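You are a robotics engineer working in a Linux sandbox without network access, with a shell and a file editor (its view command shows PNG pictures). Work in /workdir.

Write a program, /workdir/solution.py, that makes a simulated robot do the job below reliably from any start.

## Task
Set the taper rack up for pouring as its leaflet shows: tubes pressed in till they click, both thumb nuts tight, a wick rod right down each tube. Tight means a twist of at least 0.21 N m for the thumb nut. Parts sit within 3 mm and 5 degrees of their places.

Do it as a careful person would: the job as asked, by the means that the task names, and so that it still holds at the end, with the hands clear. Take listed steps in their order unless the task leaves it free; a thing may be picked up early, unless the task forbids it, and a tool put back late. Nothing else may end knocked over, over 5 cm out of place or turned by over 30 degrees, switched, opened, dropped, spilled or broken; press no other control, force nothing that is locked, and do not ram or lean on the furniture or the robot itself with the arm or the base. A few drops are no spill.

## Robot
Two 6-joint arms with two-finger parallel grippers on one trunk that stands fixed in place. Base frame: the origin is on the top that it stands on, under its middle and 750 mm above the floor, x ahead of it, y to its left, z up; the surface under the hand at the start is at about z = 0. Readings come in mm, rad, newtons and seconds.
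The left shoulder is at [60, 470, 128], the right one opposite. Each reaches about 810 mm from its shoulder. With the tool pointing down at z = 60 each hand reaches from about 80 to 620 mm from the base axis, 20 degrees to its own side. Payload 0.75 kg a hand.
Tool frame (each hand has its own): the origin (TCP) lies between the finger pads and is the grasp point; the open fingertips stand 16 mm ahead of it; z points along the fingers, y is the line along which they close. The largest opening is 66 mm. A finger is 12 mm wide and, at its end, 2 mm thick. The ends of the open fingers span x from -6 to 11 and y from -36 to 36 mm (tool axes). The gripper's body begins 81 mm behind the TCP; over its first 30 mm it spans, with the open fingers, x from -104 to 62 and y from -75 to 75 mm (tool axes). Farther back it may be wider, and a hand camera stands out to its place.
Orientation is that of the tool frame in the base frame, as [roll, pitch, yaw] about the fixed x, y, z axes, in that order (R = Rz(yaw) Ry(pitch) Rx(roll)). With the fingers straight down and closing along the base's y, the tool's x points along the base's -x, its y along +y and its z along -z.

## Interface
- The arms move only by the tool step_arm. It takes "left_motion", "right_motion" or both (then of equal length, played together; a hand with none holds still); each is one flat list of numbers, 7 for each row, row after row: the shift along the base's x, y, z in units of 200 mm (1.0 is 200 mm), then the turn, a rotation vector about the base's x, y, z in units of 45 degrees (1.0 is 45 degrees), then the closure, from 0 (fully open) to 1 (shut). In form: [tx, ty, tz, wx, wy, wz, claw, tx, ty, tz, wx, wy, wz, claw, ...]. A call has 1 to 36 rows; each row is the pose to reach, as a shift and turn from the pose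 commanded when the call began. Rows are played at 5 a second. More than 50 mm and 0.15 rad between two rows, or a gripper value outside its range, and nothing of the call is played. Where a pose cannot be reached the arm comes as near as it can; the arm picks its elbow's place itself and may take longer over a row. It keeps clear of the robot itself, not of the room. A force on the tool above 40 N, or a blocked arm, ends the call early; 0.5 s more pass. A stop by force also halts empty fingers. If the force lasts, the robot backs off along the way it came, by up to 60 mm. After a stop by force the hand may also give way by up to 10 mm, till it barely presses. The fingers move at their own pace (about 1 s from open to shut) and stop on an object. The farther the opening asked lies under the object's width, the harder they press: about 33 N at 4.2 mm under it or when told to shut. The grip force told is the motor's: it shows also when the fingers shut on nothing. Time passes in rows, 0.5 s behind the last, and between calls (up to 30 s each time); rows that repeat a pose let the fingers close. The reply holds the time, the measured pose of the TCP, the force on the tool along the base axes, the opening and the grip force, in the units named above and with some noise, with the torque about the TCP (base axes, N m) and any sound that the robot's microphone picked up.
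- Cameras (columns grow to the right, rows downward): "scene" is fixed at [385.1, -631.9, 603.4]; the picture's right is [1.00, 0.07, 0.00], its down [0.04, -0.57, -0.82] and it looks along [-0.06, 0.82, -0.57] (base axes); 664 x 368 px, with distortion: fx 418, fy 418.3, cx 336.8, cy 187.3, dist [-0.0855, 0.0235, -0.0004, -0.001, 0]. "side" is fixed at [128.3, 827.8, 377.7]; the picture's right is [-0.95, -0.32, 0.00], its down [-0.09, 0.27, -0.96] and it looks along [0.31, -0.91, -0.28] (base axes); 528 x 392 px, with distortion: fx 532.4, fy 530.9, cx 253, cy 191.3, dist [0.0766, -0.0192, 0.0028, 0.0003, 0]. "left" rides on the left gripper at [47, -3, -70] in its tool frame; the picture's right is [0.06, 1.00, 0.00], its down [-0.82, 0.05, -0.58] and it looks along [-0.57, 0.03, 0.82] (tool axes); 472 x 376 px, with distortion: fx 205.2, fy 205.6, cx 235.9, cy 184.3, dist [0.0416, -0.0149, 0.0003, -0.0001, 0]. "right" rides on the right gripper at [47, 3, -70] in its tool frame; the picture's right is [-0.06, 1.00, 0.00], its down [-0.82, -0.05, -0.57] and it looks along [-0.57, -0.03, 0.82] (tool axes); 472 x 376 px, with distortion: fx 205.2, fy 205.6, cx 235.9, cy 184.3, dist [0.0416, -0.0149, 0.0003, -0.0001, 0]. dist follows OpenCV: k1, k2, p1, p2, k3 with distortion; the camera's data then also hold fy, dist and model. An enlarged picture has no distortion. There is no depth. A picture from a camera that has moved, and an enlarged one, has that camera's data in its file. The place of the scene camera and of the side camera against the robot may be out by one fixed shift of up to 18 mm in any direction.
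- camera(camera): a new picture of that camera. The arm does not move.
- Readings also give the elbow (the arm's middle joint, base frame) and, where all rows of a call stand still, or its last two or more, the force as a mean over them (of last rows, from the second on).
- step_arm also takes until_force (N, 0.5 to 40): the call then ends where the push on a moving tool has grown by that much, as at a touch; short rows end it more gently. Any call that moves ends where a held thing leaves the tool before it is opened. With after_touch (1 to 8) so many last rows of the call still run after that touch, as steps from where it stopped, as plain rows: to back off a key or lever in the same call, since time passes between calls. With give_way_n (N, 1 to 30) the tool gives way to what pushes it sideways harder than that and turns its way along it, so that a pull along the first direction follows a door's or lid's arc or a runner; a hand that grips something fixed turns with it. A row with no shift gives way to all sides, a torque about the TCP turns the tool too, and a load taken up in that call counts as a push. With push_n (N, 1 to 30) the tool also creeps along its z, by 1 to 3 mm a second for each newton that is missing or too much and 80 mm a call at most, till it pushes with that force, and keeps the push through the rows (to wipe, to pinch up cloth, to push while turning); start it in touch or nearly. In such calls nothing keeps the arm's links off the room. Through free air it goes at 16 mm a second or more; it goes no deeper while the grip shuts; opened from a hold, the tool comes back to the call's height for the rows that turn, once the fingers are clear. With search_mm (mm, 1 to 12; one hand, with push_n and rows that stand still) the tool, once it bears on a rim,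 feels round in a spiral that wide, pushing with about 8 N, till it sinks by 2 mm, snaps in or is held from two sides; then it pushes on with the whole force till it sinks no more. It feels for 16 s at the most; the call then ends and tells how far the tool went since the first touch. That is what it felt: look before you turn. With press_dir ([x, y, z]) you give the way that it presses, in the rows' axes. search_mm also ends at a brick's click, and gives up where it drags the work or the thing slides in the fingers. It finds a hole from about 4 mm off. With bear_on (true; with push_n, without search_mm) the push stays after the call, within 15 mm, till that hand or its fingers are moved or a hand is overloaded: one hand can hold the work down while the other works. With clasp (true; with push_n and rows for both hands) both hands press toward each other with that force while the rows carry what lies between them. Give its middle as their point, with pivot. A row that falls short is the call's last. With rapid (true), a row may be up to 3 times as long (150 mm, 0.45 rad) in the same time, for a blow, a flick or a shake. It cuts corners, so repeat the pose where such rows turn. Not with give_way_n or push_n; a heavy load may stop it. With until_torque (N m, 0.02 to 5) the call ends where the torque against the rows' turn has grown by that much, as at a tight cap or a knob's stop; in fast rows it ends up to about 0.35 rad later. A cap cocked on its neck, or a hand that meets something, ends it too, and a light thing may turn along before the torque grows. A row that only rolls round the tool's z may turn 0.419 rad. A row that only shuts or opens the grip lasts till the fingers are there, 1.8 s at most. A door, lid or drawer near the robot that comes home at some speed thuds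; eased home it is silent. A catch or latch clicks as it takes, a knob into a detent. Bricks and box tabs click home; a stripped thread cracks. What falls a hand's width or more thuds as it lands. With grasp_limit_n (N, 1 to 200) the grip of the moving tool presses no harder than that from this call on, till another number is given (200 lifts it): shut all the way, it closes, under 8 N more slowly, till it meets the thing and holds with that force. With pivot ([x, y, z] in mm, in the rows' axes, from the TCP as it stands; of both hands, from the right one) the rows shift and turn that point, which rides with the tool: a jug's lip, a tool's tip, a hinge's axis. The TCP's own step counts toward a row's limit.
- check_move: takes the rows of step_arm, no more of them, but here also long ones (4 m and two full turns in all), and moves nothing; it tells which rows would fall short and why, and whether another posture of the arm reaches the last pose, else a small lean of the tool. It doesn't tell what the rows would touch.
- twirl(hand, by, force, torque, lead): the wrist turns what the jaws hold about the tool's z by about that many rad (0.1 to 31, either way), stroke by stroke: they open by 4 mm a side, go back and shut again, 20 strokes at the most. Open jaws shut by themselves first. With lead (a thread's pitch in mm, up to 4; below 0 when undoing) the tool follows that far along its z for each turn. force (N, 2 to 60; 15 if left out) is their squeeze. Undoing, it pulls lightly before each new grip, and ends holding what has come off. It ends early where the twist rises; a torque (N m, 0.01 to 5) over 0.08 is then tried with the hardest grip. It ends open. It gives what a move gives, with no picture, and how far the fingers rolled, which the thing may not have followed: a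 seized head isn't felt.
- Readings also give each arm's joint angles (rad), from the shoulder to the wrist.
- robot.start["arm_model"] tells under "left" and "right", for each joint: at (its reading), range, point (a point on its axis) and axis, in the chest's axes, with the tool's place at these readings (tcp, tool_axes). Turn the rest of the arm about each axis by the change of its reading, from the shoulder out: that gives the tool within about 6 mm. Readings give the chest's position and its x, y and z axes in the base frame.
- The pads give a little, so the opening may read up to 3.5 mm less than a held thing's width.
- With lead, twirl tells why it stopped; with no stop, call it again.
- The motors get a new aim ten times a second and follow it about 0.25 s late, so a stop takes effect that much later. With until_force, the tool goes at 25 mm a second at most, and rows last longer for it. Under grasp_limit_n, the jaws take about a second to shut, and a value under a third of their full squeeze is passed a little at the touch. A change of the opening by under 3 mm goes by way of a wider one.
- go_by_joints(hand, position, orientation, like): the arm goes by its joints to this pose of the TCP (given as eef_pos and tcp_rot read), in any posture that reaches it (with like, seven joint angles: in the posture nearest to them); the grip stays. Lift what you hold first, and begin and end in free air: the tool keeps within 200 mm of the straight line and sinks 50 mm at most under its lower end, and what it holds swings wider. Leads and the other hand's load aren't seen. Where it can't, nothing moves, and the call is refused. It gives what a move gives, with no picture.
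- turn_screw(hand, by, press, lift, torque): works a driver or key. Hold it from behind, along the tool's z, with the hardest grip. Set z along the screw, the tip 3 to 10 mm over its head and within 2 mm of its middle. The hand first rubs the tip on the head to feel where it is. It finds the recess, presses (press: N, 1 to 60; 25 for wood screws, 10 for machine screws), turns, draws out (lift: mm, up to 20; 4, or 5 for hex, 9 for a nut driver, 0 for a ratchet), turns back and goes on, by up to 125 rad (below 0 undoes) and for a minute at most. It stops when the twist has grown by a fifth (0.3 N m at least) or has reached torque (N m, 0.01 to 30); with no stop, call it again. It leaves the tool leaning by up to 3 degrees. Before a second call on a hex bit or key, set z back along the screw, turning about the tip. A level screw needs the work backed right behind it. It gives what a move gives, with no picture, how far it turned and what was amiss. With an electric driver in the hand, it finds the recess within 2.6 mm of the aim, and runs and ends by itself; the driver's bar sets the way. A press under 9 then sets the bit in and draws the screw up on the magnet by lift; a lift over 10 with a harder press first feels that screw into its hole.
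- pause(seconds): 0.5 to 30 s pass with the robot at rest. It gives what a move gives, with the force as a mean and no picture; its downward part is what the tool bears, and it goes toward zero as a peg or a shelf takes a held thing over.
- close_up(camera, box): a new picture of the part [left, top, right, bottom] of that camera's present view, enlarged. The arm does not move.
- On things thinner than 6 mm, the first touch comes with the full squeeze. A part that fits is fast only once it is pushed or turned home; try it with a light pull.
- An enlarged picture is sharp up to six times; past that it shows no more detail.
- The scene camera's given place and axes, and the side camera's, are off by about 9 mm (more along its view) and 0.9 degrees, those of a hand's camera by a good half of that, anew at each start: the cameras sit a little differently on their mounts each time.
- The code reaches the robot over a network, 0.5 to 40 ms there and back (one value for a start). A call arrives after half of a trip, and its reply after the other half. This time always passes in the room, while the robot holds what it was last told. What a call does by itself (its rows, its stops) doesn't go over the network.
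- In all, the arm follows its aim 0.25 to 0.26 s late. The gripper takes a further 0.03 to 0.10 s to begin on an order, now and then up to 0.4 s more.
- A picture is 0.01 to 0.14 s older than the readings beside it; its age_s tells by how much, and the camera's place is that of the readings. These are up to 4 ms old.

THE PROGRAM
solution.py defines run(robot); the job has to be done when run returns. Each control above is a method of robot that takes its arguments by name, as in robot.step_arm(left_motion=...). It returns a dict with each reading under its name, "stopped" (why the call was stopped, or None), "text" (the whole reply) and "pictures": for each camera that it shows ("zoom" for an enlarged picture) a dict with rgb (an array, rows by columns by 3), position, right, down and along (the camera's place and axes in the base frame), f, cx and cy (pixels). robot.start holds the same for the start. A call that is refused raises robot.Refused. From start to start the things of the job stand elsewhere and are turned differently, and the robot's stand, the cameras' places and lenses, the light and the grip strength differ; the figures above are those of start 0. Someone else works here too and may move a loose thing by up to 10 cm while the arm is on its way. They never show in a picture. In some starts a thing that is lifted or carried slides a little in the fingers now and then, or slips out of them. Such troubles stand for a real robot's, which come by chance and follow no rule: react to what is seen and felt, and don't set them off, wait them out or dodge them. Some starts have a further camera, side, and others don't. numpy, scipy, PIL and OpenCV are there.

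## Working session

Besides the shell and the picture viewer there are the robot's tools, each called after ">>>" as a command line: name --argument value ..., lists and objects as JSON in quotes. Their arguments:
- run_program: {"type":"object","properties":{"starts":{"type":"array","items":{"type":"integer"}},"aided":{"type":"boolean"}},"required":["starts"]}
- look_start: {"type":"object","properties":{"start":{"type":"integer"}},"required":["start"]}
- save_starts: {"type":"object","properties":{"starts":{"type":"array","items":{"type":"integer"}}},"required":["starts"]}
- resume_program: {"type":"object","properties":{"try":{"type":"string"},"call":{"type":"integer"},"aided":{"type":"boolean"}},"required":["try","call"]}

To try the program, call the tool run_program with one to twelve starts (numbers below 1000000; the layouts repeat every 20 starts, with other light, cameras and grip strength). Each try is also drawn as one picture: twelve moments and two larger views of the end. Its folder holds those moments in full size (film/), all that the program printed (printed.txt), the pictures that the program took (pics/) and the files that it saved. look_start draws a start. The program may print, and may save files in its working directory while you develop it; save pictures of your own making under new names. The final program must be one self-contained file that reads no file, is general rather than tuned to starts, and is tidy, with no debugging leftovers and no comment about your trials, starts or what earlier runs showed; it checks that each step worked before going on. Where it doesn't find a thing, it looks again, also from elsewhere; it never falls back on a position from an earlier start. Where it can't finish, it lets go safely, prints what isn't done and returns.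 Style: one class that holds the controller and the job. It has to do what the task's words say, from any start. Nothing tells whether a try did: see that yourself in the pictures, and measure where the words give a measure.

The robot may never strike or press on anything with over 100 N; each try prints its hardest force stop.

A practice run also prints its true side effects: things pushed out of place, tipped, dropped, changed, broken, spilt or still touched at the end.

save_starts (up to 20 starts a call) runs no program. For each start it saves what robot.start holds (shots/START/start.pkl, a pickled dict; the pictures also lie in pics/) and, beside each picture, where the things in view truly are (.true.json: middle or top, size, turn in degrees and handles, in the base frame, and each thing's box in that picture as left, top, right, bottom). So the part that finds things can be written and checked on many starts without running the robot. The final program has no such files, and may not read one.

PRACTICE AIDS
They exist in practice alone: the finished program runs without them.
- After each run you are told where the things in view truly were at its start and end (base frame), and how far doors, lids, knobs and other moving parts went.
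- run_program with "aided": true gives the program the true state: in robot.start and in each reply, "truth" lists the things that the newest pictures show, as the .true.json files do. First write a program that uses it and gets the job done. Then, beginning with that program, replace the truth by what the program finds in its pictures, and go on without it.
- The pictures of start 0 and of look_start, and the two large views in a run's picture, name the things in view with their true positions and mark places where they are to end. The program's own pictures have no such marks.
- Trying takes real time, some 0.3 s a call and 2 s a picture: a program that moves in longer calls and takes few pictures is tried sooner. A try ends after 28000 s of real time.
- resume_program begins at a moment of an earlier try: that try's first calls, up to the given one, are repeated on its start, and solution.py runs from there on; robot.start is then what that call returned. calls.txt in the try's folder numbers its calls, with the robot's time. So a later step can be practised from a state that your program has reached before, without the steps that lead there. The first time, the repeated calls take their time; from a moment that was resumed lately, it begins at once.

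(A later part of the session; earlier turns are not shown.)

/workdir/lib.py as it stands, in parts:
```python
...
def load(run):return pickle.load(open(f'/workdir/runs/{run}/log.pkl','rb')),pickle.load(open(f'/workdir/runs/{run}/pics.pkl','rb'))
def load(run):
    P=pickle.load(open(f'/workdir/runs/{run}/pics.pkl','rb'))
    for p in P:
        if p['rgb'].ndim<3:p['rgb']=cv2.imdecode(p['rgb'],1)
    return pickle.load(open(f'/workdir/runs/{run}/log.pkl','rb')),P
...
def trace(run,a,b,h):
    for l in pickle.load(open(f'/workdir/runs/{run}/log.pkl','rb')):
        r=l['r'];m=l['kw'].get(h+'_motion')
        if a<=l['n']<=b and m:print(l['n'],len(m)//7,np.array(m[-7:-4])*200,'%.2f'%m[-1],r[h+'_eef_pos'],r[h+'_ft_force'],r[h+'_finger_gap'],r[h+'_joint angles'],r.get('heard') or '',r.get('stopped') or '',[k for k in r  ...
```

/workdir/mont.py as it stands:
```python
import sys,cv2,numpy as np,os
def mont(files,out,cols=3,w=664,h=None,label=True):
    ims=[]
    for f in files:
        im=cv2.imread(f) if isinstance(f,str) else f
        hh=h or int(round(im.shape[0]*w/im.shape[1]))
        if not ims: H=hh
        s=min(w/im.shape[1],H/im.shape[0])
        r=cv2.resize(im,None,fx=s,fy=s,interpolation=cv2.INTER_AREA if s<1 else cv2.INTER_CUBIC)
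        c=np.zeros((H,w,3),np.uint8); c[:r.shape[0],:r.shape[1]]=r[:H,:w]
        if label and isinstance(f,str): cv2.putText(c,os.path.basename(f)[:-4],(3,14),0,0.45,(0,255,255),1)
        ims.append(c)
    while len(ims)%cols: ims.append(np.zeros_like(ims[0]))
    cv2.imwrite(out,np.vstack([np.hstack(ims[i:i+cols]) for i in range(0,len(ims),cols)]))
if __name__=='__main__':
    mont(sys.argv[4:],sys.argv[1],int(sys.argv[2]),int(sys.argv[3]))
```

```bash
cd /workdir && cat src/1geo.py src/3shapes.py
```

```text
"""Sets up the taper rack: tubes, pouring trough, thumb nuts and wick rods, by hand camera and touch."""
import functools
import itertools
from types import SimpleNamespace

import cv2
import numpy as np
from scipy.spatial.transform import Rotation

UP = np.array([0.0, 0.0, 1.0])
DEG = np.pi / 180


# Rigid poses are 4 x 4 matrices in mm; a twist is a rotation vector followed by a shift.

def turn(vector):
    return cv2.Rodrigues(np.array(vector, float))[0]


def turn_of(matrix):
    return Rotation.from_matrix(matrix).as_rotvec()


def pose(place=(0, 0, 0), axes=np.eye(3)):
    out = np.eye(4)
    out[:3, :3], out[:3, 3] = axes, place
    return out


def pose_of(place, axes):
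    """A pose from a place and three rounded axis directions."""
    return pose(place, turn(turn_of(np.array(axes, float).T)))


def flat(x, y, yaw=0.0, z=0.0):
    return pose((x, y, z), turn(UP * yaw))


def along(place, axis):
    """A pose whose z is this direction."""
    return pose(place, turn(UP * heading(axis)) @ turn([0, np.arccos(np.clip(axis[2], -1, 1)), 0]))


def inv(a):
    return pose(-a[:3, :3].T @ a[:3, 3], a[:3, :3].T)


def carry(a, points):
    return np.asarray(points, float) @ a[:3, :3].T + a[:3, 3]


def twisted(twist):
    return pose(twist[3:], turn(twist[:3]))


def twist_of(a):
    return np.r_[turn_of(a[:3, :3]), a[:3, 3]]


def apart(a, b):
    """The turn and shift, in base axes, that bring pose a to pose b."""
    return np.r_[turn_of(b[:3, :3] @ a[:3, :3].T), b[:3, 3] - a[:3, 3]]


def nudged(a, twist):
    return pose(a[:3, 3] + twist[3:], turn(twist[:3]) @ a[:3, :3])


def raised(a, height):
    return pose(UP * height) @ a


def adjoint(a):
    out = np.kron(np.eye(2), a[:3, :3])
    out[3:, :3] = np.cross(a[:3, 3], a[:3, :3].T).T
    return out


def spread(angles, shifts):
    """Covariance of a twist from standard deviations in degrees and mm."""
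    return np.diag(np.r_[np.ones(3) * angles * DEG, np.ones(3) * shifts] ** 2)


def about(point, cov):
    """The covariance of a pose, from that of the same pose taken at one of its points."""
    return adjoint(pose(point)) @ cov @ adjoint(pose(point)).T


def unit(v):
    return v / (np.linalg.norm(v, axis=-1, keepdims=True) + 1e-12)


def wrap(angle, period=2 * np.pi):
    return (angle + period / 2) % period - period / 2


def heading(v):
    return np.arctan2(v[1], v[0])


def tool_axes(azimuth, tilt=0.0):
    """Fingers down, leaning by tilt toward the azimuth, closing along a level line."""
    return turn(UP * azimuth) @ turn([0, -tilt, 0]) @ np.diag([-1.0, 1.0, -1.0])


def lean_of(held):
    """The tilt of the tool at which a part that lies like this in the fingers is upright."""
    return np.arctan2(-held[0, 2], -held[2, 2])


# The arm: its joints, and how the true joint angles differ from the read ones.

JOINTS, SHOULDER, ELBOW, WRIST, ROLL = [0, 1, 3, 4, 5, 6], 1, 2, 4, 5
FLAW_SPREAD = np.array([0.4, 1.2, 2.0, 2.5, 2.5, 1.5, 0.7, 2.0, 1.5, 1.5]) * DEG


def arm_of(start, hand):
    model, chest = start['arm_model'][hand], pose_of(start['chest position'], start['chest axes'])
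    points, limits = carry(chest, model['point'])[JOINTS], np.array(model['range'])[JOINTS] + (0.1, -0.1)
    limits[ELBOW, 0] = 0.35
    return SimpleNamespace(hand=hand, rest=np.array(model['at'])[JOINTS], limits=limits, points=points,
                           shoulder=points[1], tool=chest @ pose_of(model['tcp'], model['tool_axes']),
                           axes=unit(np.array(model['axis'])[JOINTS] @ chest[:3, :3].T))


def forward(arm, angles):
    """The tool's pose and, in columns, the turn and shift that each joint gives it."""
    link, axes, points = np.eye(4), [], []
    for point, axis, change in zip(arm.points, arm.axes, angles - arm.rest):
        axes.append(link[:3, :3] @ axis)
        points.append(carry(link, point))
        swing = turn(axis * change)
        link = link @ pose(point - swing @ point, swing)
    tool = link @ arm.tool
    return tool, np.c_[axes, np.cross(axes, tool[:3, 3] - points)].T


def flaw_effects(jacobian):
    """Joint errors per flaw: an offset for each joint, and a sag under the arm's weight for four."""
    return np.c_[np.eye(6), np.diag(jacobian[5] / 500)[:, 1:5]]


def dead_band(jacobian):
    """How far friction leaves each joint behind its command; the shoulder's grows with the arm's overhang."""
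    return np.array([2.2, 0.032 * abs(jacobian[5, 1]), 6.5, 3.3, 3.5, 1.0]) * 1e-3


def solve(arm, goal, angles):
    """Joint angles for a tool pose, and by how much they miss it."""
    scale = np.array([200, 200, 200, 1, 1, 1])
    for _ in range(40):
        tool, jacobian = forward(arm, angles)
        miss, jacobian = apart(tool, goal) * scale, jacobian * scale[:, None]
        step = np.linalg.solve(jacobian.T @ jacobian + 50 * np.eye(6), jacobian.T @ miss)
        if np.abs(step).max() < 2e-5:
            break
        angles = np.clip(angles + step * min(1, 0.4 / np.abs(step).max()), *arm.limits.T)
    return angles, np.abs(miss).max()


def stretch(arm, goal):
    """Distance from the shoulder to the wrist for a tool pose."""
    return np.linalg.norm(goal[:3, 3] - 200 * goal[:3, 2] - arm.shoulder)


def bearing(arm, point):
    return heading(point - arm.shoulder)


def reach(arm, points):
    """Level distance from the shoulder to each point."""
    return np.linalg.norm(np.asarray(points)[..., :2] - arm.shoulder[:2], axis=-1)


def leaned(arm, goal, point=(0, 0, 0), most=585):
    """The pose, leaning toward the shoulder about a point of the tool as far as the arm's length requires."""
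    pivot = pose(carry(goal, point))
    axis = turn(UP * bearing(arm, pivot[:3, 3])) @ (0, -1, 0)
    for angle in np.arange(0, 60) * DEG:
        there = pivot @ pose(axes=turn(axis * angle)) @ inv(pivot) @ goal
        if stretch(arm, there) < most:
            break
    return there


def posture(arm, goal):
    """Elbow-up joint angles for a tool pose, and by how much they miss it."""
    toward, sense = bearing(arm, goal[:3, 3] - 200 * goal[:3, 2]), np.sign(arm.axes[0, 2])
    roll = wrap(heading(goal[:3, 1]) - np.pi / 2 - toward)
    return solve(arm, goal, np.array([toward * sense, 0.2, 1.4, 0, 1.4, -roll * sense]))


# The parts, each in its own frame: z up, from the table for things that stand, from the top for tubes and rods.

HOLES, POSTS, SLOTS = (-60, -20, 20, 60), (-115, 115), ((-28, -28), (-28, 28), (28, 28), (28, -28))
BASE_TOP, SHOULDER_TOP, TUBE_TOP, STUD_TOP = 20.0, 98.0, 105.2, 118.0
PLATE_TOP, ROD_TOP, TUBE_LENGTH, ROD_LENGTH, PITCH = 106.0, 138.0, 96.0, 126.0, 1.25


def finger_shape(gap):
    edges = []
    for side in (-1, 1):
        outer, near, far = np.array([[8.28, gap / 2 + 1.61, 16], [8.28, gap / 2, 16], [-1.65, gap / 2, 16]])
        corners = np.array([outer + (7.8, 18, -40), outer, near, far, far + (-23.7, 6.6, -65)]) * (1, side, 1)
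        edges += [line(corners[0], corners[1], 2), line(corners[2], corners[3], 1.5), line(corners[3], corners[4], 2.5)]
    return edges, []


def finger_mask(shot, mount, gap):
    hull = np.array([[8.3, 1.6, 16], [8.3, 0, 16], [-1.7, 0, 16], [-27, 7, -55], [18, 26, -35], [24, 40, -45],
                     [10, 70, -70], [-27, 50, -80], [-27, 7, -80]]) + (0, gap / 2, 0)
    mask, lens = np.zeros(shot['rgb'].shape[:2], np.uint8), {key: shot[key] for key in ('f', 'cx', 'cy')}
    for side in (-1, 1):
        corners = carry(inv(mount), hull * (1, side, 1))
        corners[:, 2] = np.maximum(corners[:, 2], 5)
        cv2.fillConvexPoly(mask, cv2.convexHull(np.round(pixels(lens, corners)).astype(np.int32)), 1)
    return cv2.dilate(mask, np.ones((7, 7))) > 0


def rack_shape():
    edges = frame(135, 30, 2) + frame(134.8, 29.9, 19.6) + [ring(x, 0, 19.85, 8.05) for x in HOLES]
    solids = [box((-134.3, -29.3, 2), (134.3, 29.3, 19.6))]
    for x in POSTS:
        edges += [flanks(x, 0, 24, 96, 7.9), ring(x, 0, 19.9, 7.9, 16), ring(x, 0, 97.8, 7.9),
                  flanks(x, 0, 100, 116, 3.9, 3), ring(x, 0, STUD_TOP, 2.9, 12)]
        solids += [drum(x, 0, BASE_TOP, 97.8, 7.9), drum(x, 0, SHOULDER_TOP, 116.5, 3.9)]
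    return edges, solids


def stud_shape():
    return [flanks(0, 0, -11, -2, 3.9, 1.5), ring(0, 0, 0, 2.9)], [drum(0, 0, -12, -1.5, 3.9)]


def trough_shape():
    def rim(half_x, half_y, z):
        return ([line((i * half_x, -20, z), (i * half_x, 20, z)) for i in (-1, 1)]
                + [line((-72, j * half_y, z), (72, j * half_y, z)) for j in (-1, 1)])

    edges = frame(130, 24.8, 0) + rim(78.7, 24.8, 19.6) + rim(76.3, 22.35, 19.6) + rim(76.3, 22.35, 7.6)
    edges += rim(78.7, 24.8, 7.6)[:2] + [ring(x, 0, 7.6, 12) for x in HOLES] + [ring(x, 0, 7.6, 4.8) for x in POSTS]
    solids = [box((-130, -24.8, 0), (130, 24.8, 7.6))]
    for i in (-1, 1):
        edges += [line((i * 130, -24.8, 7.6), (i * 130, 24.8, 7.6))]
        edges += [line((i * 130, j * 24.8, 7.6), (i * 80, j * 24.8, 7.6)) for j in (-1, 1)]
        solids += [box((-78.7, i * 23.6 - 1.25, 0), (78.7, i * 23.6 + 1.25, 19.6)),
                   box((i * 77.5 - 1.25, -24.8, 0), (i * 77.5 + 1.25, 24.8, 19.6))]
    return edges, solids


def block_shape(height):
    return slab(50, 50, 0, height, 4), [box((-50, -50, 0), (50, 50, height))]


def tube_shape():
    edges = [flanks(0, 0, -84, -2, 10.95, 4), ring(0, 0, 0, 8.5), ring(0, 0, -0.5, 10.8), ring(0, 0, -85, 10.9),
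             flanks(0, 0, -94, -86, 7.3, 2), ring(0, 0, -TUBE_LENGTH, 5.5, 16)]
    return edges, [drum(0, 0, -85, 0, 10.95), drum(0, 0, -TUBE_LENGTH, -85, 6.5)]


def rod_shape():
    edges = [flanks(0, 0, -16, -2, 5.9, 1.5), ring(0, 0, 0, 4.5), ring(0, 0, -1.7, 5.9), ring(0, 0, -17.6, 5.9),
             flanks(0, 0, -36, -19, 1.5, 3), flanks(0, 0, -123, -56, 1.5, 5)]
    return edges, [drum(0, 0, -17.6, -1.7, 5.9), drum(0, 0, -48, -37, 7), drum(0, 0, -ROD_LENGTH, -18, 1.5)]


def nut_shape():
    head = [ring(0, 0, 16, 13.05, 36), ring(0, 0, 16, 4.3), flanks(0, 0, 6, 15, 13.7, 2), ring(0, 0, 5.8, 13.9, 36)]
    collar = [ring(0, 0, 5, 13.1, 36), ring(0, 0, 4.3, 9.1), flanks(0, 0, 0, 4.3, 9.1, 2), ring(0, 0, 0, 9.1)]
    solids = [drum(0, 0, 5.8, 15.3, 13.6), drum(0, 0, 5, 5.8, 13.1), drum(0, 0, 0, 5, 9.1)]
    return head + collar + [ring(0, 0, 0, 5.2)], solids


def round_part(name, shape, width, profile, skin, holds, **more):
    """profile: (z, radius) from the part's top to its tip; skin: (y, z) of spots that show its colour;
    holds: heights at which it can be gripped, the usual one first."""
    return SimpleNamespace(name=name, shape=shape, width=width, profile=np.array(profile, float), holds=holds,
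                           tip=UP * profile[-1][0], middle=UP * (profile[0][0] + profile[-1][0]) / 2,
                           skin=np.array([(0, side * y, z) for y, z in skin for side in (-1, 1)], float), **more)


# For tubes and rods also: the height of the top when let go in the rack, the room needed above that, the arm's
# longest stretch there, the tool's tilts and side turn in degrees, and the jaws' opening in the block and the rack.
TUBE = round_part('tube', tube_shape(), 22, [(0, 11), (-85, 11), (-86, 7), (-TUBE_LENGTH, 6)],
                  [(5, -45), (5, -15), (5, -75)], (-15, -26, -42, -58, -74),
                  level=TUBE_TOP, headroom=30, most=580, tilts=range(0, 56, 5), span=90, gaps=(40, 30))
ROD = round_part('rod', rod_shape(), 12, [(0, 6), (-50, 6), (-ROD_LENGTH, 1.5)],
                 [(2, -9), (2, -4), (2, -14), (3, -40), (3, -45)], (-9,),
                 level=163.0, headroom=65, most=610, tilts=range(15, 56, 5), span=40, gaps=(26, 26))
NUT = round_part('nut', nut_shape(), 27.8, [(16, 13.7), (5.6, 13.7), (4.4, 9), (0, 9)], [(9, 10), (12, 7), (12, 15), (7.5, 1)], (10.3,))
TROUGH = SimpleNamespace(name='trough', shape=trough_shape(), width=49.6, tip=0 * UP)


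def underside(part, where):
    """The height of a round part's lowest point."""
    return (carry(where, part.profile[:, :1] * UP)[:, 2] - part.profile[:, 1] * np.hypot(*where[:2, 2])).min()


def joined(shape, part, place, with_edges=True):
    """A shape with a part added at a place."""
    place = np.array(place, float)
    edges = [(edge[0], edge[1] + place, edge[2]) if edge[0] == 'fixed'
             else (edge[0], edge[1] + place[:2], edge[2], edge[3] + place[2]) for edge in part[0] if with_edges]
    solids = [(kind, low + place, high + (place if kind == 'box' else UP * place)) for kind, low, high in part[1]]
    return shape[0] + edges, shape[1] + solids


def surface(solids):
    """Points on the solids, dense enough to test the hand against."""
    points = []
    for kind, low, high in solids:
        if kind == 'drum':
            points += [ring(*low[:2], z, high[0], 12)[1] for z in np.arange(high[2], low[2], -12)]
        else:
            x, y = np.meshgrid(*(np.linspace(a, b, int((b - a) / 8) + 2) for a, b in zip(low[:2], high[:2])))
            points.append(np.c_[x.ravel(), y.ravel(), np.full(x.size, high[2])])
    return np.vstack(points)


def robot_surface(arms):
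    """Points on the robot's mast, which leans back, and on the feet of its arms."""
    mast = [drum(-10, 0, 40, 70, 60)] + [drum(8 - 0.3 * z, 0, z - 1, z, 45) for z in range(90, 400, 25)]
    return surface(mast + [drum(*arm.shoulder[:2], z - 1, z, 100 if z < 20 else 60) for arm in arms for z in range(12, 140, 25)])


def on_leaflet(spots):
    """Points of the leaning leaflet, from their place (to the left, up) on its sheet; the origin is amid its foot."""
    return np.asarray(spots) @ np.array([[0, 1, 0], [0.454, 0, 0.891]])


def clearance(tool, gap, points):
    """Least distance from the gripper at this pose to the points; below zero where one lies inside it."""
    x, y, z = carry(inv(tool), points).T
    back, y = 16 - z, np.abs(y)
    finger = [np.maximum(x - 9 - 0.2 * back, -0.94 * (x + 3 + 0.37 * back)),
              np.maximum(0.9 * (y - gap / 2 - 2 - 0.5 * back), gap / 2 - y), np.maximum(-back, back - 97)]
    body = [np.abs(x + 21) - 83, y - 75, z + 81]
    camera = [np.abs(x - 52) - 22, y - 25, z + 56]
    sides = np.array([finger, body, camera])
    return (np.linalg.norm(np.maximum(sides, 0), axis=1) + np.minimum(sides.max(1), 0)).min(initial=99)


def hand_corners(tool):
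    """The corners of the gripper's body and of its camera."""
    return carry(tool, [(-104, -75, -81), (-104, 75, -81), (62, -75, -81), (62, 75, -81), (74, 0, -56)])


def footprint_gap(thing, where, points):
    """Level distance from a thing's outline to each point."""
    return np.linalg.norm(np.maximum(np.abs(carry(inv(where), points)[:, :2]) - thing.size[:2], 0), axis=1)
```

View /workdir/pics/m.png

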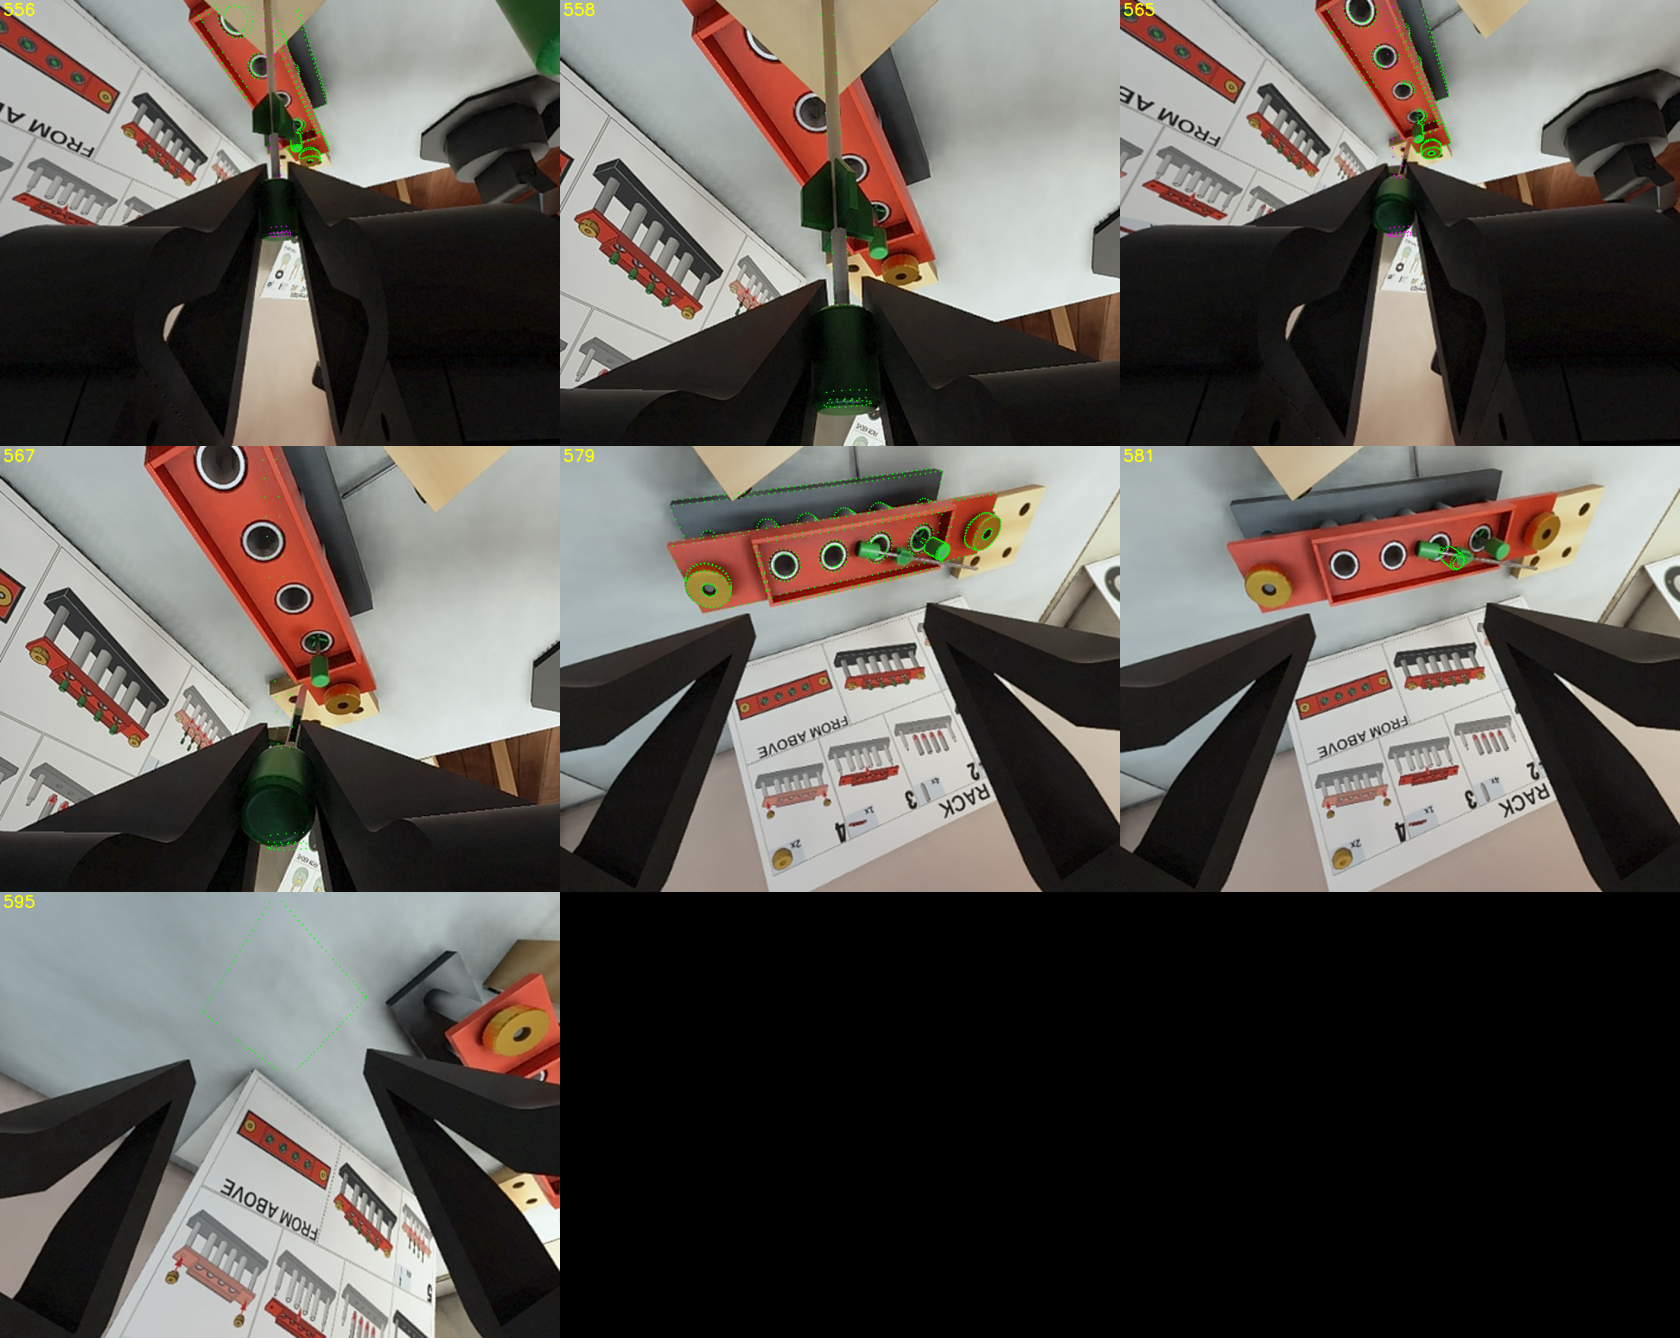

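View /workdir/runs/042_start158/film.png

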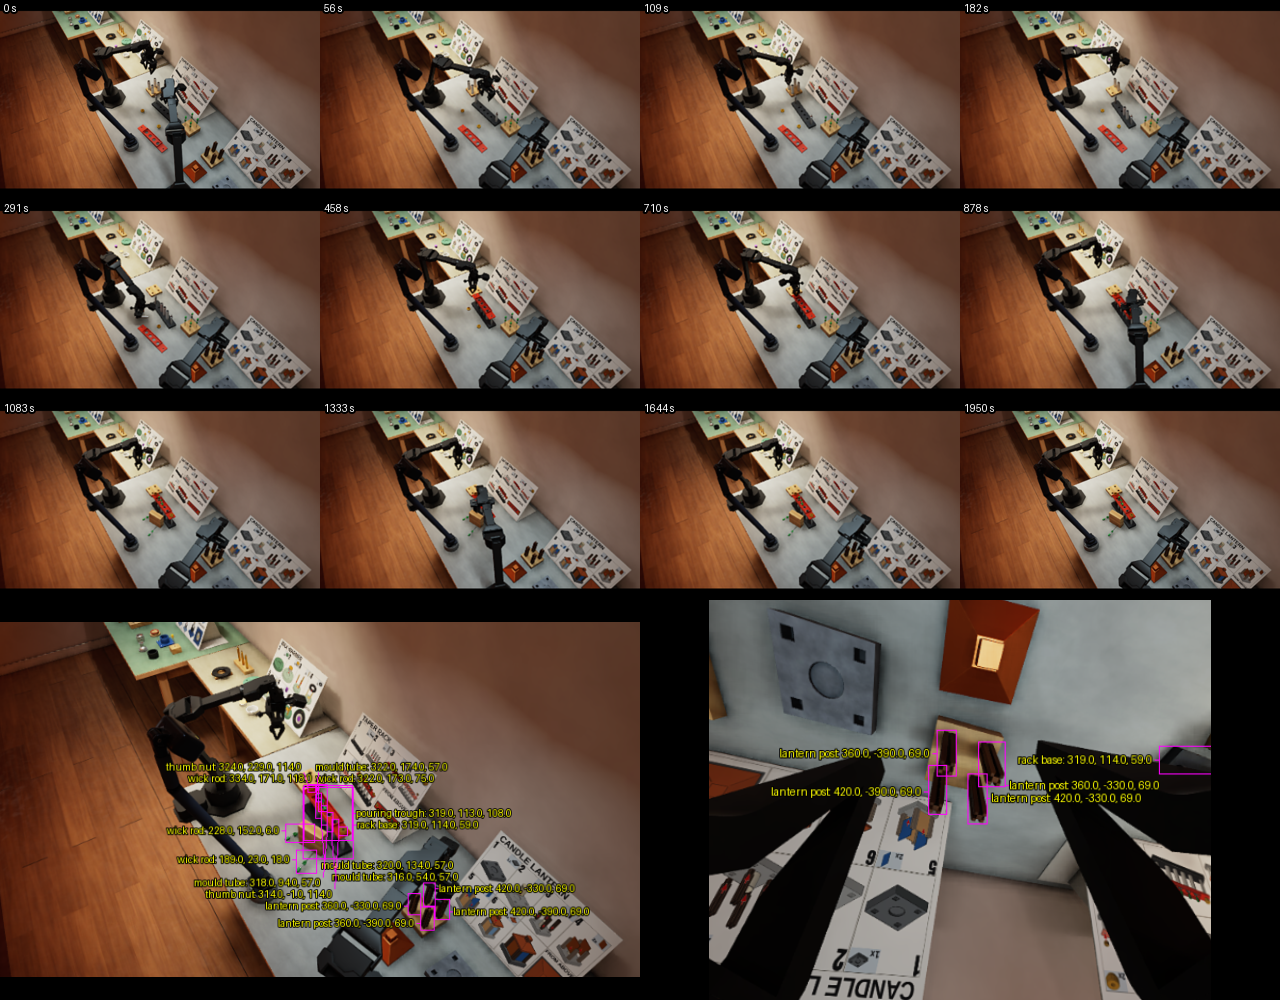

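```bash
cd /workdir && export OMP_NUM_THREADS=1 OPENBLAS_NUM_THREADS=1 && python3 -c "
from lib import *
trace('042_start158',683,692,'right');trace('042_start158',683,692,'left');trace('042_start158',1104,1112,'right');trace('042_start158',1104,1112,'left')
L=pickle.load(open('runs/042_start158/log.pkl','rb'))
for l in L:
    if l['n'] in (689,1108):print(l['r']['text'][:900])
" | cut -c1-900; for r in 157 163; do grep -v "TRUE\|  spot\|over stud\|settle\|lift" runs/042_start$r/out.txt | cut -c1-200 | awk '/forced drop rod/{f=1} f' | head -42; echo; done
```

```text
684 17 [  39.48 -418.21   97.96] 0.00 [285.3, -400.8, 288.3] [0.0, 0.8, -1.6] 66.1 [0.3, -0.384, 0.0, 1.756, -0.003, 1.777, -0.093]   []
688 27 [-218.19  670.56 -135.68] 0.00 [67.8, 268.0, 146.3] [0.6, -8.5, -0.4] 66.1 [1.566, 0.885, 0.0, 0.747, -0.049, 0.506, 0.002]   []
689 4 [-0.05 -2.67 64.81] 0.00 [66.8, 269.3, 184.7] [-0.8, 4.1, -1.3] 66.1 [1.566, 0.862, 0.0, 0.689, -0.03, 0.541, -0.017]   []
690 27 [ 226.25 -668.35   89.98] 0.00 [291.3, -401.2, 310.2] [-2.0, 0.0, -2.4] 66.1 [0.274, -0.361, 0.0, 1.663, 0.019, 1.827, -0.093]   []
685 9 [-127.93 -169.58   41.59] 0.00 [156.7, 235.6, 317.4] [-0.6, 2.0, -1.7] 65.8 [1.063, -0.234, 0.0, 1.536, 0.161, 1.965, 1.079]   []
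687 9 [129.97 171.61 -42.29] 0.00 [285.0, 404.6, 279.8] [-0.3, 0.7, 1.1] 65.8 [0.302, -0.38, 0.0, 1.782, -0.024, 1.766, -0.084]   []
691 12 [  30.47 -292.46  -37.65] 0.00 [316.8, 114.6, 235.6] [-2.9, 4.1, -2.4] 65.8 [0.958, 0.312, 0.0, 1.126, -0.03, 1.742, 0.867]   []
1105 12 [  94.98 -264.67  -66.68] 0.00 [287.1, -398.8, 282.8] [0.4, 0.4, 0.8] 66.1 [0.284, -0.368, 0.0, 1.761, 0.023, 1.775, -0.093]   []
1106 24 [  33.02 -617.28 -136.64] 0.00 [318.8, -210.9, 139.4] [-2.7, 7.6, -1.1] 65.8 [1.216, 0.852, 0.0, 0.815, -0.068, 0.506, -0.002]   []
1107 3 [-0.02  1.42 57.77] 0.00 [319.6, -212.3, 172.3] [-0.4, -0.2, -2.4] 65.8 [1.216, 0.848, 0.0, 0.716, -0.063, 0.6, -0.005]   []
1108 24 [-31.37 617.77 104.47] 0.00 [286.8, 403.6, 309.2] [-1.0, 0.7, -3.0] 65.8 [0.304, -0.372, 0.0, 1.674, -0.026, 1.836, -0.084]   []
1109 3 [ -0.47   2.39 -33.99] 0.00 [287.2, 406.4, 279.8] [2.2, -0.6, 2.5] 65.8 [0.3, -0.379, 0.0, 1.78, -0.031, 1.761, -0.087]   []
clock: 1221.3
left_eef_pos: [284.9, 404.8, 278.6]
left_tcp_rot: [3.121, -0.03, 2.761]
left_ft_force: [0.2, 0.1, 0.5]
left_moment: [-0.02, 0.08, 0.01]
left_finger_gap: 65.8
left_gripper_force: 0.0
left_joint angles: [0.302, -0.38, 0.0, 1.784, -0.024, 1.766, -0.084]
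left_elbow: [6.2, 487.1, 429.7]
right_eef_pos: [66.8, 269.3, 184.7]
right_tcp_rot: [-3.056, 1.047, -1.494]
right_ft_force: [-0.8, 4.1, -1.3]
right_moment: [-0.03, -0.03, 0.01]
right_finger_gap: 66.1
right_gripper_force: 0.0
right_joint angles: [1.566, 0.862, 0.0, 0.689, -0.03, 0.541, -0.017]
right_elbow: [63.1, -202.8, 277.0]
right joints allow a turn about the tool's z of: [2.967, -2.967]
chest position: [0.3, 0.1, 128.0]
chest axes: [[1.0, 0.0, 0.0], [0.0, 1.0, 0.0], [0.0, 0.0, 1.0]]
clock: 1948.4
left_eef_pos: [286.8, 403.6, 309.2]
left_tcp_rot: [3.117, 0.002, 2.761]
left_ft_force: [-1.0, 0.7, -3.0]
left_moment: [-0.03, -0.1, 0.02]
left_finger_gap: 65.8
left_gripper_force: 0.0
left_joint angles: [0.304, -0.372, 0.0, 1.674, -0.026, 1.836, -0.084]
left_elbow: [7.9, 486.1, 427.8]
right_eef_pos: [287.1, -399.3, 282.3]
right_tcp_rot: [3.114, -0.026, -2.761]
right_ft_force: [-0.7, 0.0, 0.2]
right_moment: [-0.04, -0.02, -0.03]
right_finger_gap: 66.1
right_gripper_force: 0.1
right_joint angles: [0.283, -0.367, 0.0, 1.763, 0.026, 1.775, -0.094]
right_elbow: [8.7, -481.7, 425.4]
left joints allow a turn about the tool's z of: [2.967, -3.142]
chest position: [0.3, 0.1, 128.0]
chest axes: [[1.0, 0.0, 0.0], [0.0, 1.0, 0.0], [0.0, 0.0, 1.0]]
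forced drop rod [ 426. -189.  170.]
Trying again: the rod has left the fingers.
#564 t906 ===== set_rod
#568 t912 locate left rack True 0.81 [395.48  70.46  71.67] moved [-0.09 -0.11  0.06 -2.1  -0.52  0.06]
seat rod -60 None
seat rod -20 None
#576 t919 locate right rod block True 0.93 [ 393.63 -165.77   11.87] moved [-0.02 -0.01 -0.32 -0.14 -0.2  -0.13]
#580 t926   scan rod [ 423.3  -194.15    0.  ] (350, 150) 7.7s 0.21 [ 408. -123.   78.] [ 0.06 -0.29  0.96]; 0.19 [ 448. -122.   58.] [-0.41 -0.16  0.9 ]; 0.18 [402. -87.  25.] [ 0.01 -0.91  0.42]; 0.
#584 t935   scan rod [ 408.21 -123.38   78.34] (230, 25) 8.1s 0.19 [ 436. -132.   63.] [-0.25 -0.06  0.97]; 0.17 [ 426. -109.   60.] [-0.18 -0.29  0.94]; 0.13 [ 431. -155.   80.] [-0.32  0.31  0.89]; 
#584 t935   confirm None
#588 t944   scan rod [ 448.49 -121.83   58.24] (230, 25) 8.2s 0.17 [ 433. -144.   60.] [-0.39  0.13  0.91]; 0.17 [415. -90.  53.] [-0.06 -0.61  0.79]; 0.16 [ 416. -105.   59.] [-0.09 -0.33  0.94]; 0.1
#588 t944   confirm None
#592 t952   scan rod [402.44 -87.1   24.61] (230, 25) 8.8s 0.17 [ 432. -140.   61.] [-0.33  0.04  0.94]; 0.15 [ 449. -139.   46.] [ 0.59 -0.3  -0.75]; 0.15 [ 447. -143.   50.] [-0.63  0.08  0.77]; 0.1
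#592 t952   confirm None
#599 t963   grasp miss [-0.31  0.29 -0.15 -3.02  1.28  0.88] held [-5.02 -0.12 -7.61]
#604 t968 locate right rack True 0.72 [395.28  70.65  71.25] moved [-0.16 -0.22 -0.41  1.73 -0.69  1.69]
#605 t968   load 0.70 [-0.99 -0.87  0.   -0.52 -0.    0.99] tip [62.81 -0.99 97.38] lean 32.7
#611 t980   descend True [-0.1   0.15 -0.02 -0.1   0.4   0.43]
seat rod -20 [ 0.3 -0.5  0. ]
#615 t984 ===== set_rod
#619 t991 locate left rack True 0.78 [395.02  70.41  71.5 ] moved [-0.09 -0.04  0.26 -0.16 -0.22 -0.05]
seat rod -60 None
#625 t999 locate right rod block True 0.94 [ 392.9  -166.24   11.95] moved [-0.02  0.01  0.1  -0.52 -0.29 -0.56]
#629 t1006   scan rod [ 423.3  -194.15    0.  ] (350, 150) 6.7s 0.20 [ 395. -162.   87.] [ 0.   -0.73  0.69]; 0.17 [ 431. -204.   66.] [-0.54 -0.03  0.84]; 0.15 [ 428. -181.   69.] [-0.48 -0.41  0.77]
#633 t1014   scan rod [ 394.66 -162.3    87.3 ] (230, 25) 7.4s 0.17 [ 425. -210.   58.] [-0.44  0.09  0.9 ]; 0.14 [ 413. -207.   72.] [-0.38  0.08  0.92]; 0.13 [ 444. -217.   46.] [-0.61  0.16  0.78];
#633 t1014   confirm None
#637 t1023   scan rod [ 430.6  -204.16   66.23] (230, 25) 7.5s 0.17 [ 414. -219.   67.] [-0.23  0.08  0.97]; 0.14 [ 393. -172.   84.] [ 0.13 -0.73  0.67];
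#637 t1023   confirm None
#641 t1032   scan rod [ 401.35 -213.28   67.47] (230, 25) 6.9s 0.20 [ 439. -201.   51.] [ 0.61  0.1  -0.79]; 0.16 [ 431. -205.   78.] [-0.48 -0.12  0.87]; 0.15 [ 432. -200.   66.] [-0.56 -0.13  0.81];
#641 t1032   confirm None
#645 t1041   scan rod [ 430.   -226.55    0.  ] (350, 150) 7.9s 0.23 [ 405. -159.   87.] [-0.18 -0.71  0.68]; 0.18 [ 429. -193.   70.] [-0.53 -0.25  0.81]; 0.16 [ 410. -157.   76.] [-0.16 -0.8   0.57]
#649 t1049   scan rod [430.   -74.56   0.  ] (350, 150) 8.5s 0.26 [396.  34. 148.] [-0.12  0.85 -0.52]; 0.25 [405.  69. 146.] [ 0.03  0.87 -0.5 ]; 0.23 [378.  69. 114.] [0.52 0.85 0.04]; 0.22 [413.  5
#654 t1062   scan rod [396.35  34.44 147.86] (230, 25) 10.5s 0.16 [401.  35. 114.] [-0.09  0.99  0.05]; 0.16 [396.  77. 159.] [-0.06 -0.63 -0.78]; 0.16 [413.  99. 112.] [-0.37 -0.93 -0.08]; 0.15 [360.
#654 t1062   confirm None
#658 t1070   scan rod [405.39  68.92 145.73] (230, 25) 7.8s 0.18 [412.  74. 111.] [ 0.13  0.99 -0.  ]; 0.18 [411. 104. 109.] [-0.31 -0.95  0.01]; 0.17 [371.  90. 161.] [ 0.54  0.09 -0.84]; 0.17 [395. 
#658 t1070   confirm None
#663 t1081   scan rod [ 280.   -226.55    0.  ] (350, 150) 8.9s 0.19 [ 452. -190.   59.] [-0.19 -0.22  0.96]; 0.16 [ 486. -190.   47.] [-0.53 -0.14  0.84]; 0.16 [ 434. -191.   67.] [ 0.92 -0.11  0.37]
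#667 t1089   scan rod [280.   -74.56   0.  ] (350, 150) 7.7s 0.25 [395.  52. 143.] [ 0.55  0.47 -0.69]; 0.22 [450. 102.  99.] [-0.69 -0.65  0.32]; 0.20 [470. 152.  86.] [-0.65 -0.63  0.43]; 0.19 [515.
#672 t1102   scan rod [449.58 102.22  99.36] (230, 25) 10.0s 0.20 [407.  74. 113.] [0.05 1.   0.  ]; 0.18 [391.  38. 112.] [0.29 0.96 0.01]; 0.17 [407.  95. 152.] [-0.37 -0.64 -0.68]; 0.17 [417. 101. 
#672 t1102   confirm None
#676 t1111   scan rod [430.    77.43   0.  ] (350, 150) 10.5s 0.23 [434.  39.  71.] [-0.57  0.1   0.82]; 0.19 [415.  97. 113.] [-0.58 -0.81  0.02]; 0.19 [406.  69. 114.] [ 0.18  0.98 -0.01]; 0.19 [379
#680 t1120   scan rod [434.43  38.56  71.25] (230, 25) 8.0s 0.18 [400.  33. 117.] [-0.05  1.   -0.05]; 0.17 [397. 105. 113.] [-0.25 -0.97  0.02]; 0.14 [402. 140. 118.] [-0.07 -1.   -0.03]; 0.14 [388. 

forced drop rod [375. -63. 273.]
Trying again: the rod has left the fingers.
#567 t905 ===== set_rod
#571 t912 locate left rack True 0.81 [391.05  54.6   92.27] moved [-0.07  0.04 -0.07 -1.9   2.38 -0.19]
seat rod -60 None
seat rod -20 None
seat rod 20 None
#581 t920 locate right rod block True 0.95 [ 413.33 -181.37   57.4 ] moved [ 0.02  0.01  0.01 -0.01  0.41 -1.03]
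#585 t926   scan rod [375. -61.   0.] (350, 150) 7.4s 0.25 [ 443. -144.   48.] [ 0.69 -0.16 -0.71]; 0.25 [391. -50. 154.] [-0.1   0.76 -0.65]; 0.24 [375. -21. 109.] [0.5  0.87 0.04]; 0.23 [ 536. -162.
#589 t935   scan rod [ 442.93 -143.62   47.73] (230, 25) 9.1s 0.21 [ 431. -133.   45.] [ 0.77  0.12 -0.62]; 0.19 [ 452. -145.   56.] [ 0.48  0.32 -0.82]; 0.18 [ 427. -137.   59.] [ 0.56 -0.04 -0.82]; 
#589 t935   confirm None
#593 t944   scan rod [390.64 -49.95 153.53] (230, 25) 8.5s 0.47 [378. -26. 113.] [0.48 0.87 0.  ];
#593 t944   confirm (array([379.69, -26.13, 113.48]), array([ 0.45,  0.89, -0.01]))
#593 t944   plan_grip left 9 18.6 ('lean 50 tilt 41', array([-8.05,  0.  ,  0.37])) 0.0s
#593 t944   plan_grip right 9 inf None 0.0s
#593 t944   plan_grip left 20 15.8 ('lean -85 tilt 13', array([-13.55,   2.88,  -9.8 ])) 0.0s
#593 t944   plan_grip right 20 16.5 ('lean 110 tilt 20', array([-13.74,   1.45, -11.9 ])) 0.0s
#601 t957   grasp miss [-0.13  0.22  0.37 -0.68 -0.79 -0.98] held [-5.86 -0.04 -7.76]
#606 t963 locate right rack True 0.80 [392.38  55.35  92.07] moved [-0.09  0.02 -0.2   0.51 -1.94 -0.42]
#607 t963   load 0.85 [ 0.15 -0.23  0.   -0.36 -0.02 -0.05] tip [77.41  0.84 86.87] lean 41.2
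#613 t975   descend True [ 0.05  0.29  0.3  -0.84  0.15  1.74]
seat rod 20 [-0.8 -0.   0.8]
#617 t978 ===== set_rod
#621 t986 locate left rack True 0.78 [391.26  54.58  92.27] moved [-0.03 -0.1   0.19 -0.5   1.19 -0.52]
seat rod -60 None
seat rod -20 None
#629 t994 locate right rod block True 0.94 [ 413.31 -181.35   57.48] moved [ 0.01  0.03  0.11 -0.2  -0.11 -1.08]
#633 t1000   scan rod [379.69 -26.13   0.  ] (350, 150) 6.5s 0.43 [380. -28. 120.] [ 0.42  0.9  -0.1 ]; 0.31 [399. -16. 153.] [ 0.11  0.72 -0.68]; 0.31 [389. -40. 156.] [-0.02  0.63 -0.78]; 0.28 [375.
#637 t1009   scan rod [380.23 -27.79 119.84] (230, 25) 7.0s 0.48 [379. -27. 124.] [ 0.44  0.89 -0.15];
#637 t1009   confirm (array([379.36, -25.67, 123.58]), array([ 0.44,  0.88, -0.17]))
#637 t1009   plan_grip left 9 20.7 ('lean 55 tilt 45', array([-8.96, -0.01, -0.28])) 0.0s
#637 t1009   plan_grip right 9 inf None 0.0s
#637 t1009   plan_grip left 20 15.6 ('lean -85 tilt 16', array([-13.61,   1.41,  -9.81])) 0.0s
#637 t1009   plan_grip right 20 16.3 ('lean 125 tilt 25', array([-12.05,  -0.02, -15.  ])) 0.0s
#645 t1023   grasp miss [ 0.12  0.18 -0.14 -2.45  0.08 -1.91] held [-5.75  0.08 -9.27]
#650 t1029 locate right rack True 0.78 [391.39  54.72  92.03] moved [-0.13 -0.03 -0.23  0.27 -0.74  0.31]
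#651 t1029   load 0.82 [-0.52  0.05 -0.   -0.15  0.21 -0.23] tip [64.01 -2.04 95.91] lean 33.5
#658 t1044   descend True [-0.49  0.4   0.51 -3.51 -1.39 -6.9 ]
seat rod -20 [-0.6  0.5  1. ]
#662 t1048 ===== set_rod
#666 t1055 locate left rack True 0.75 [391.28  54.52  92.22] moved [-0.06 -0.05  0.2  -0.03 -0.15 -0.19]
seat rod -60 None
```

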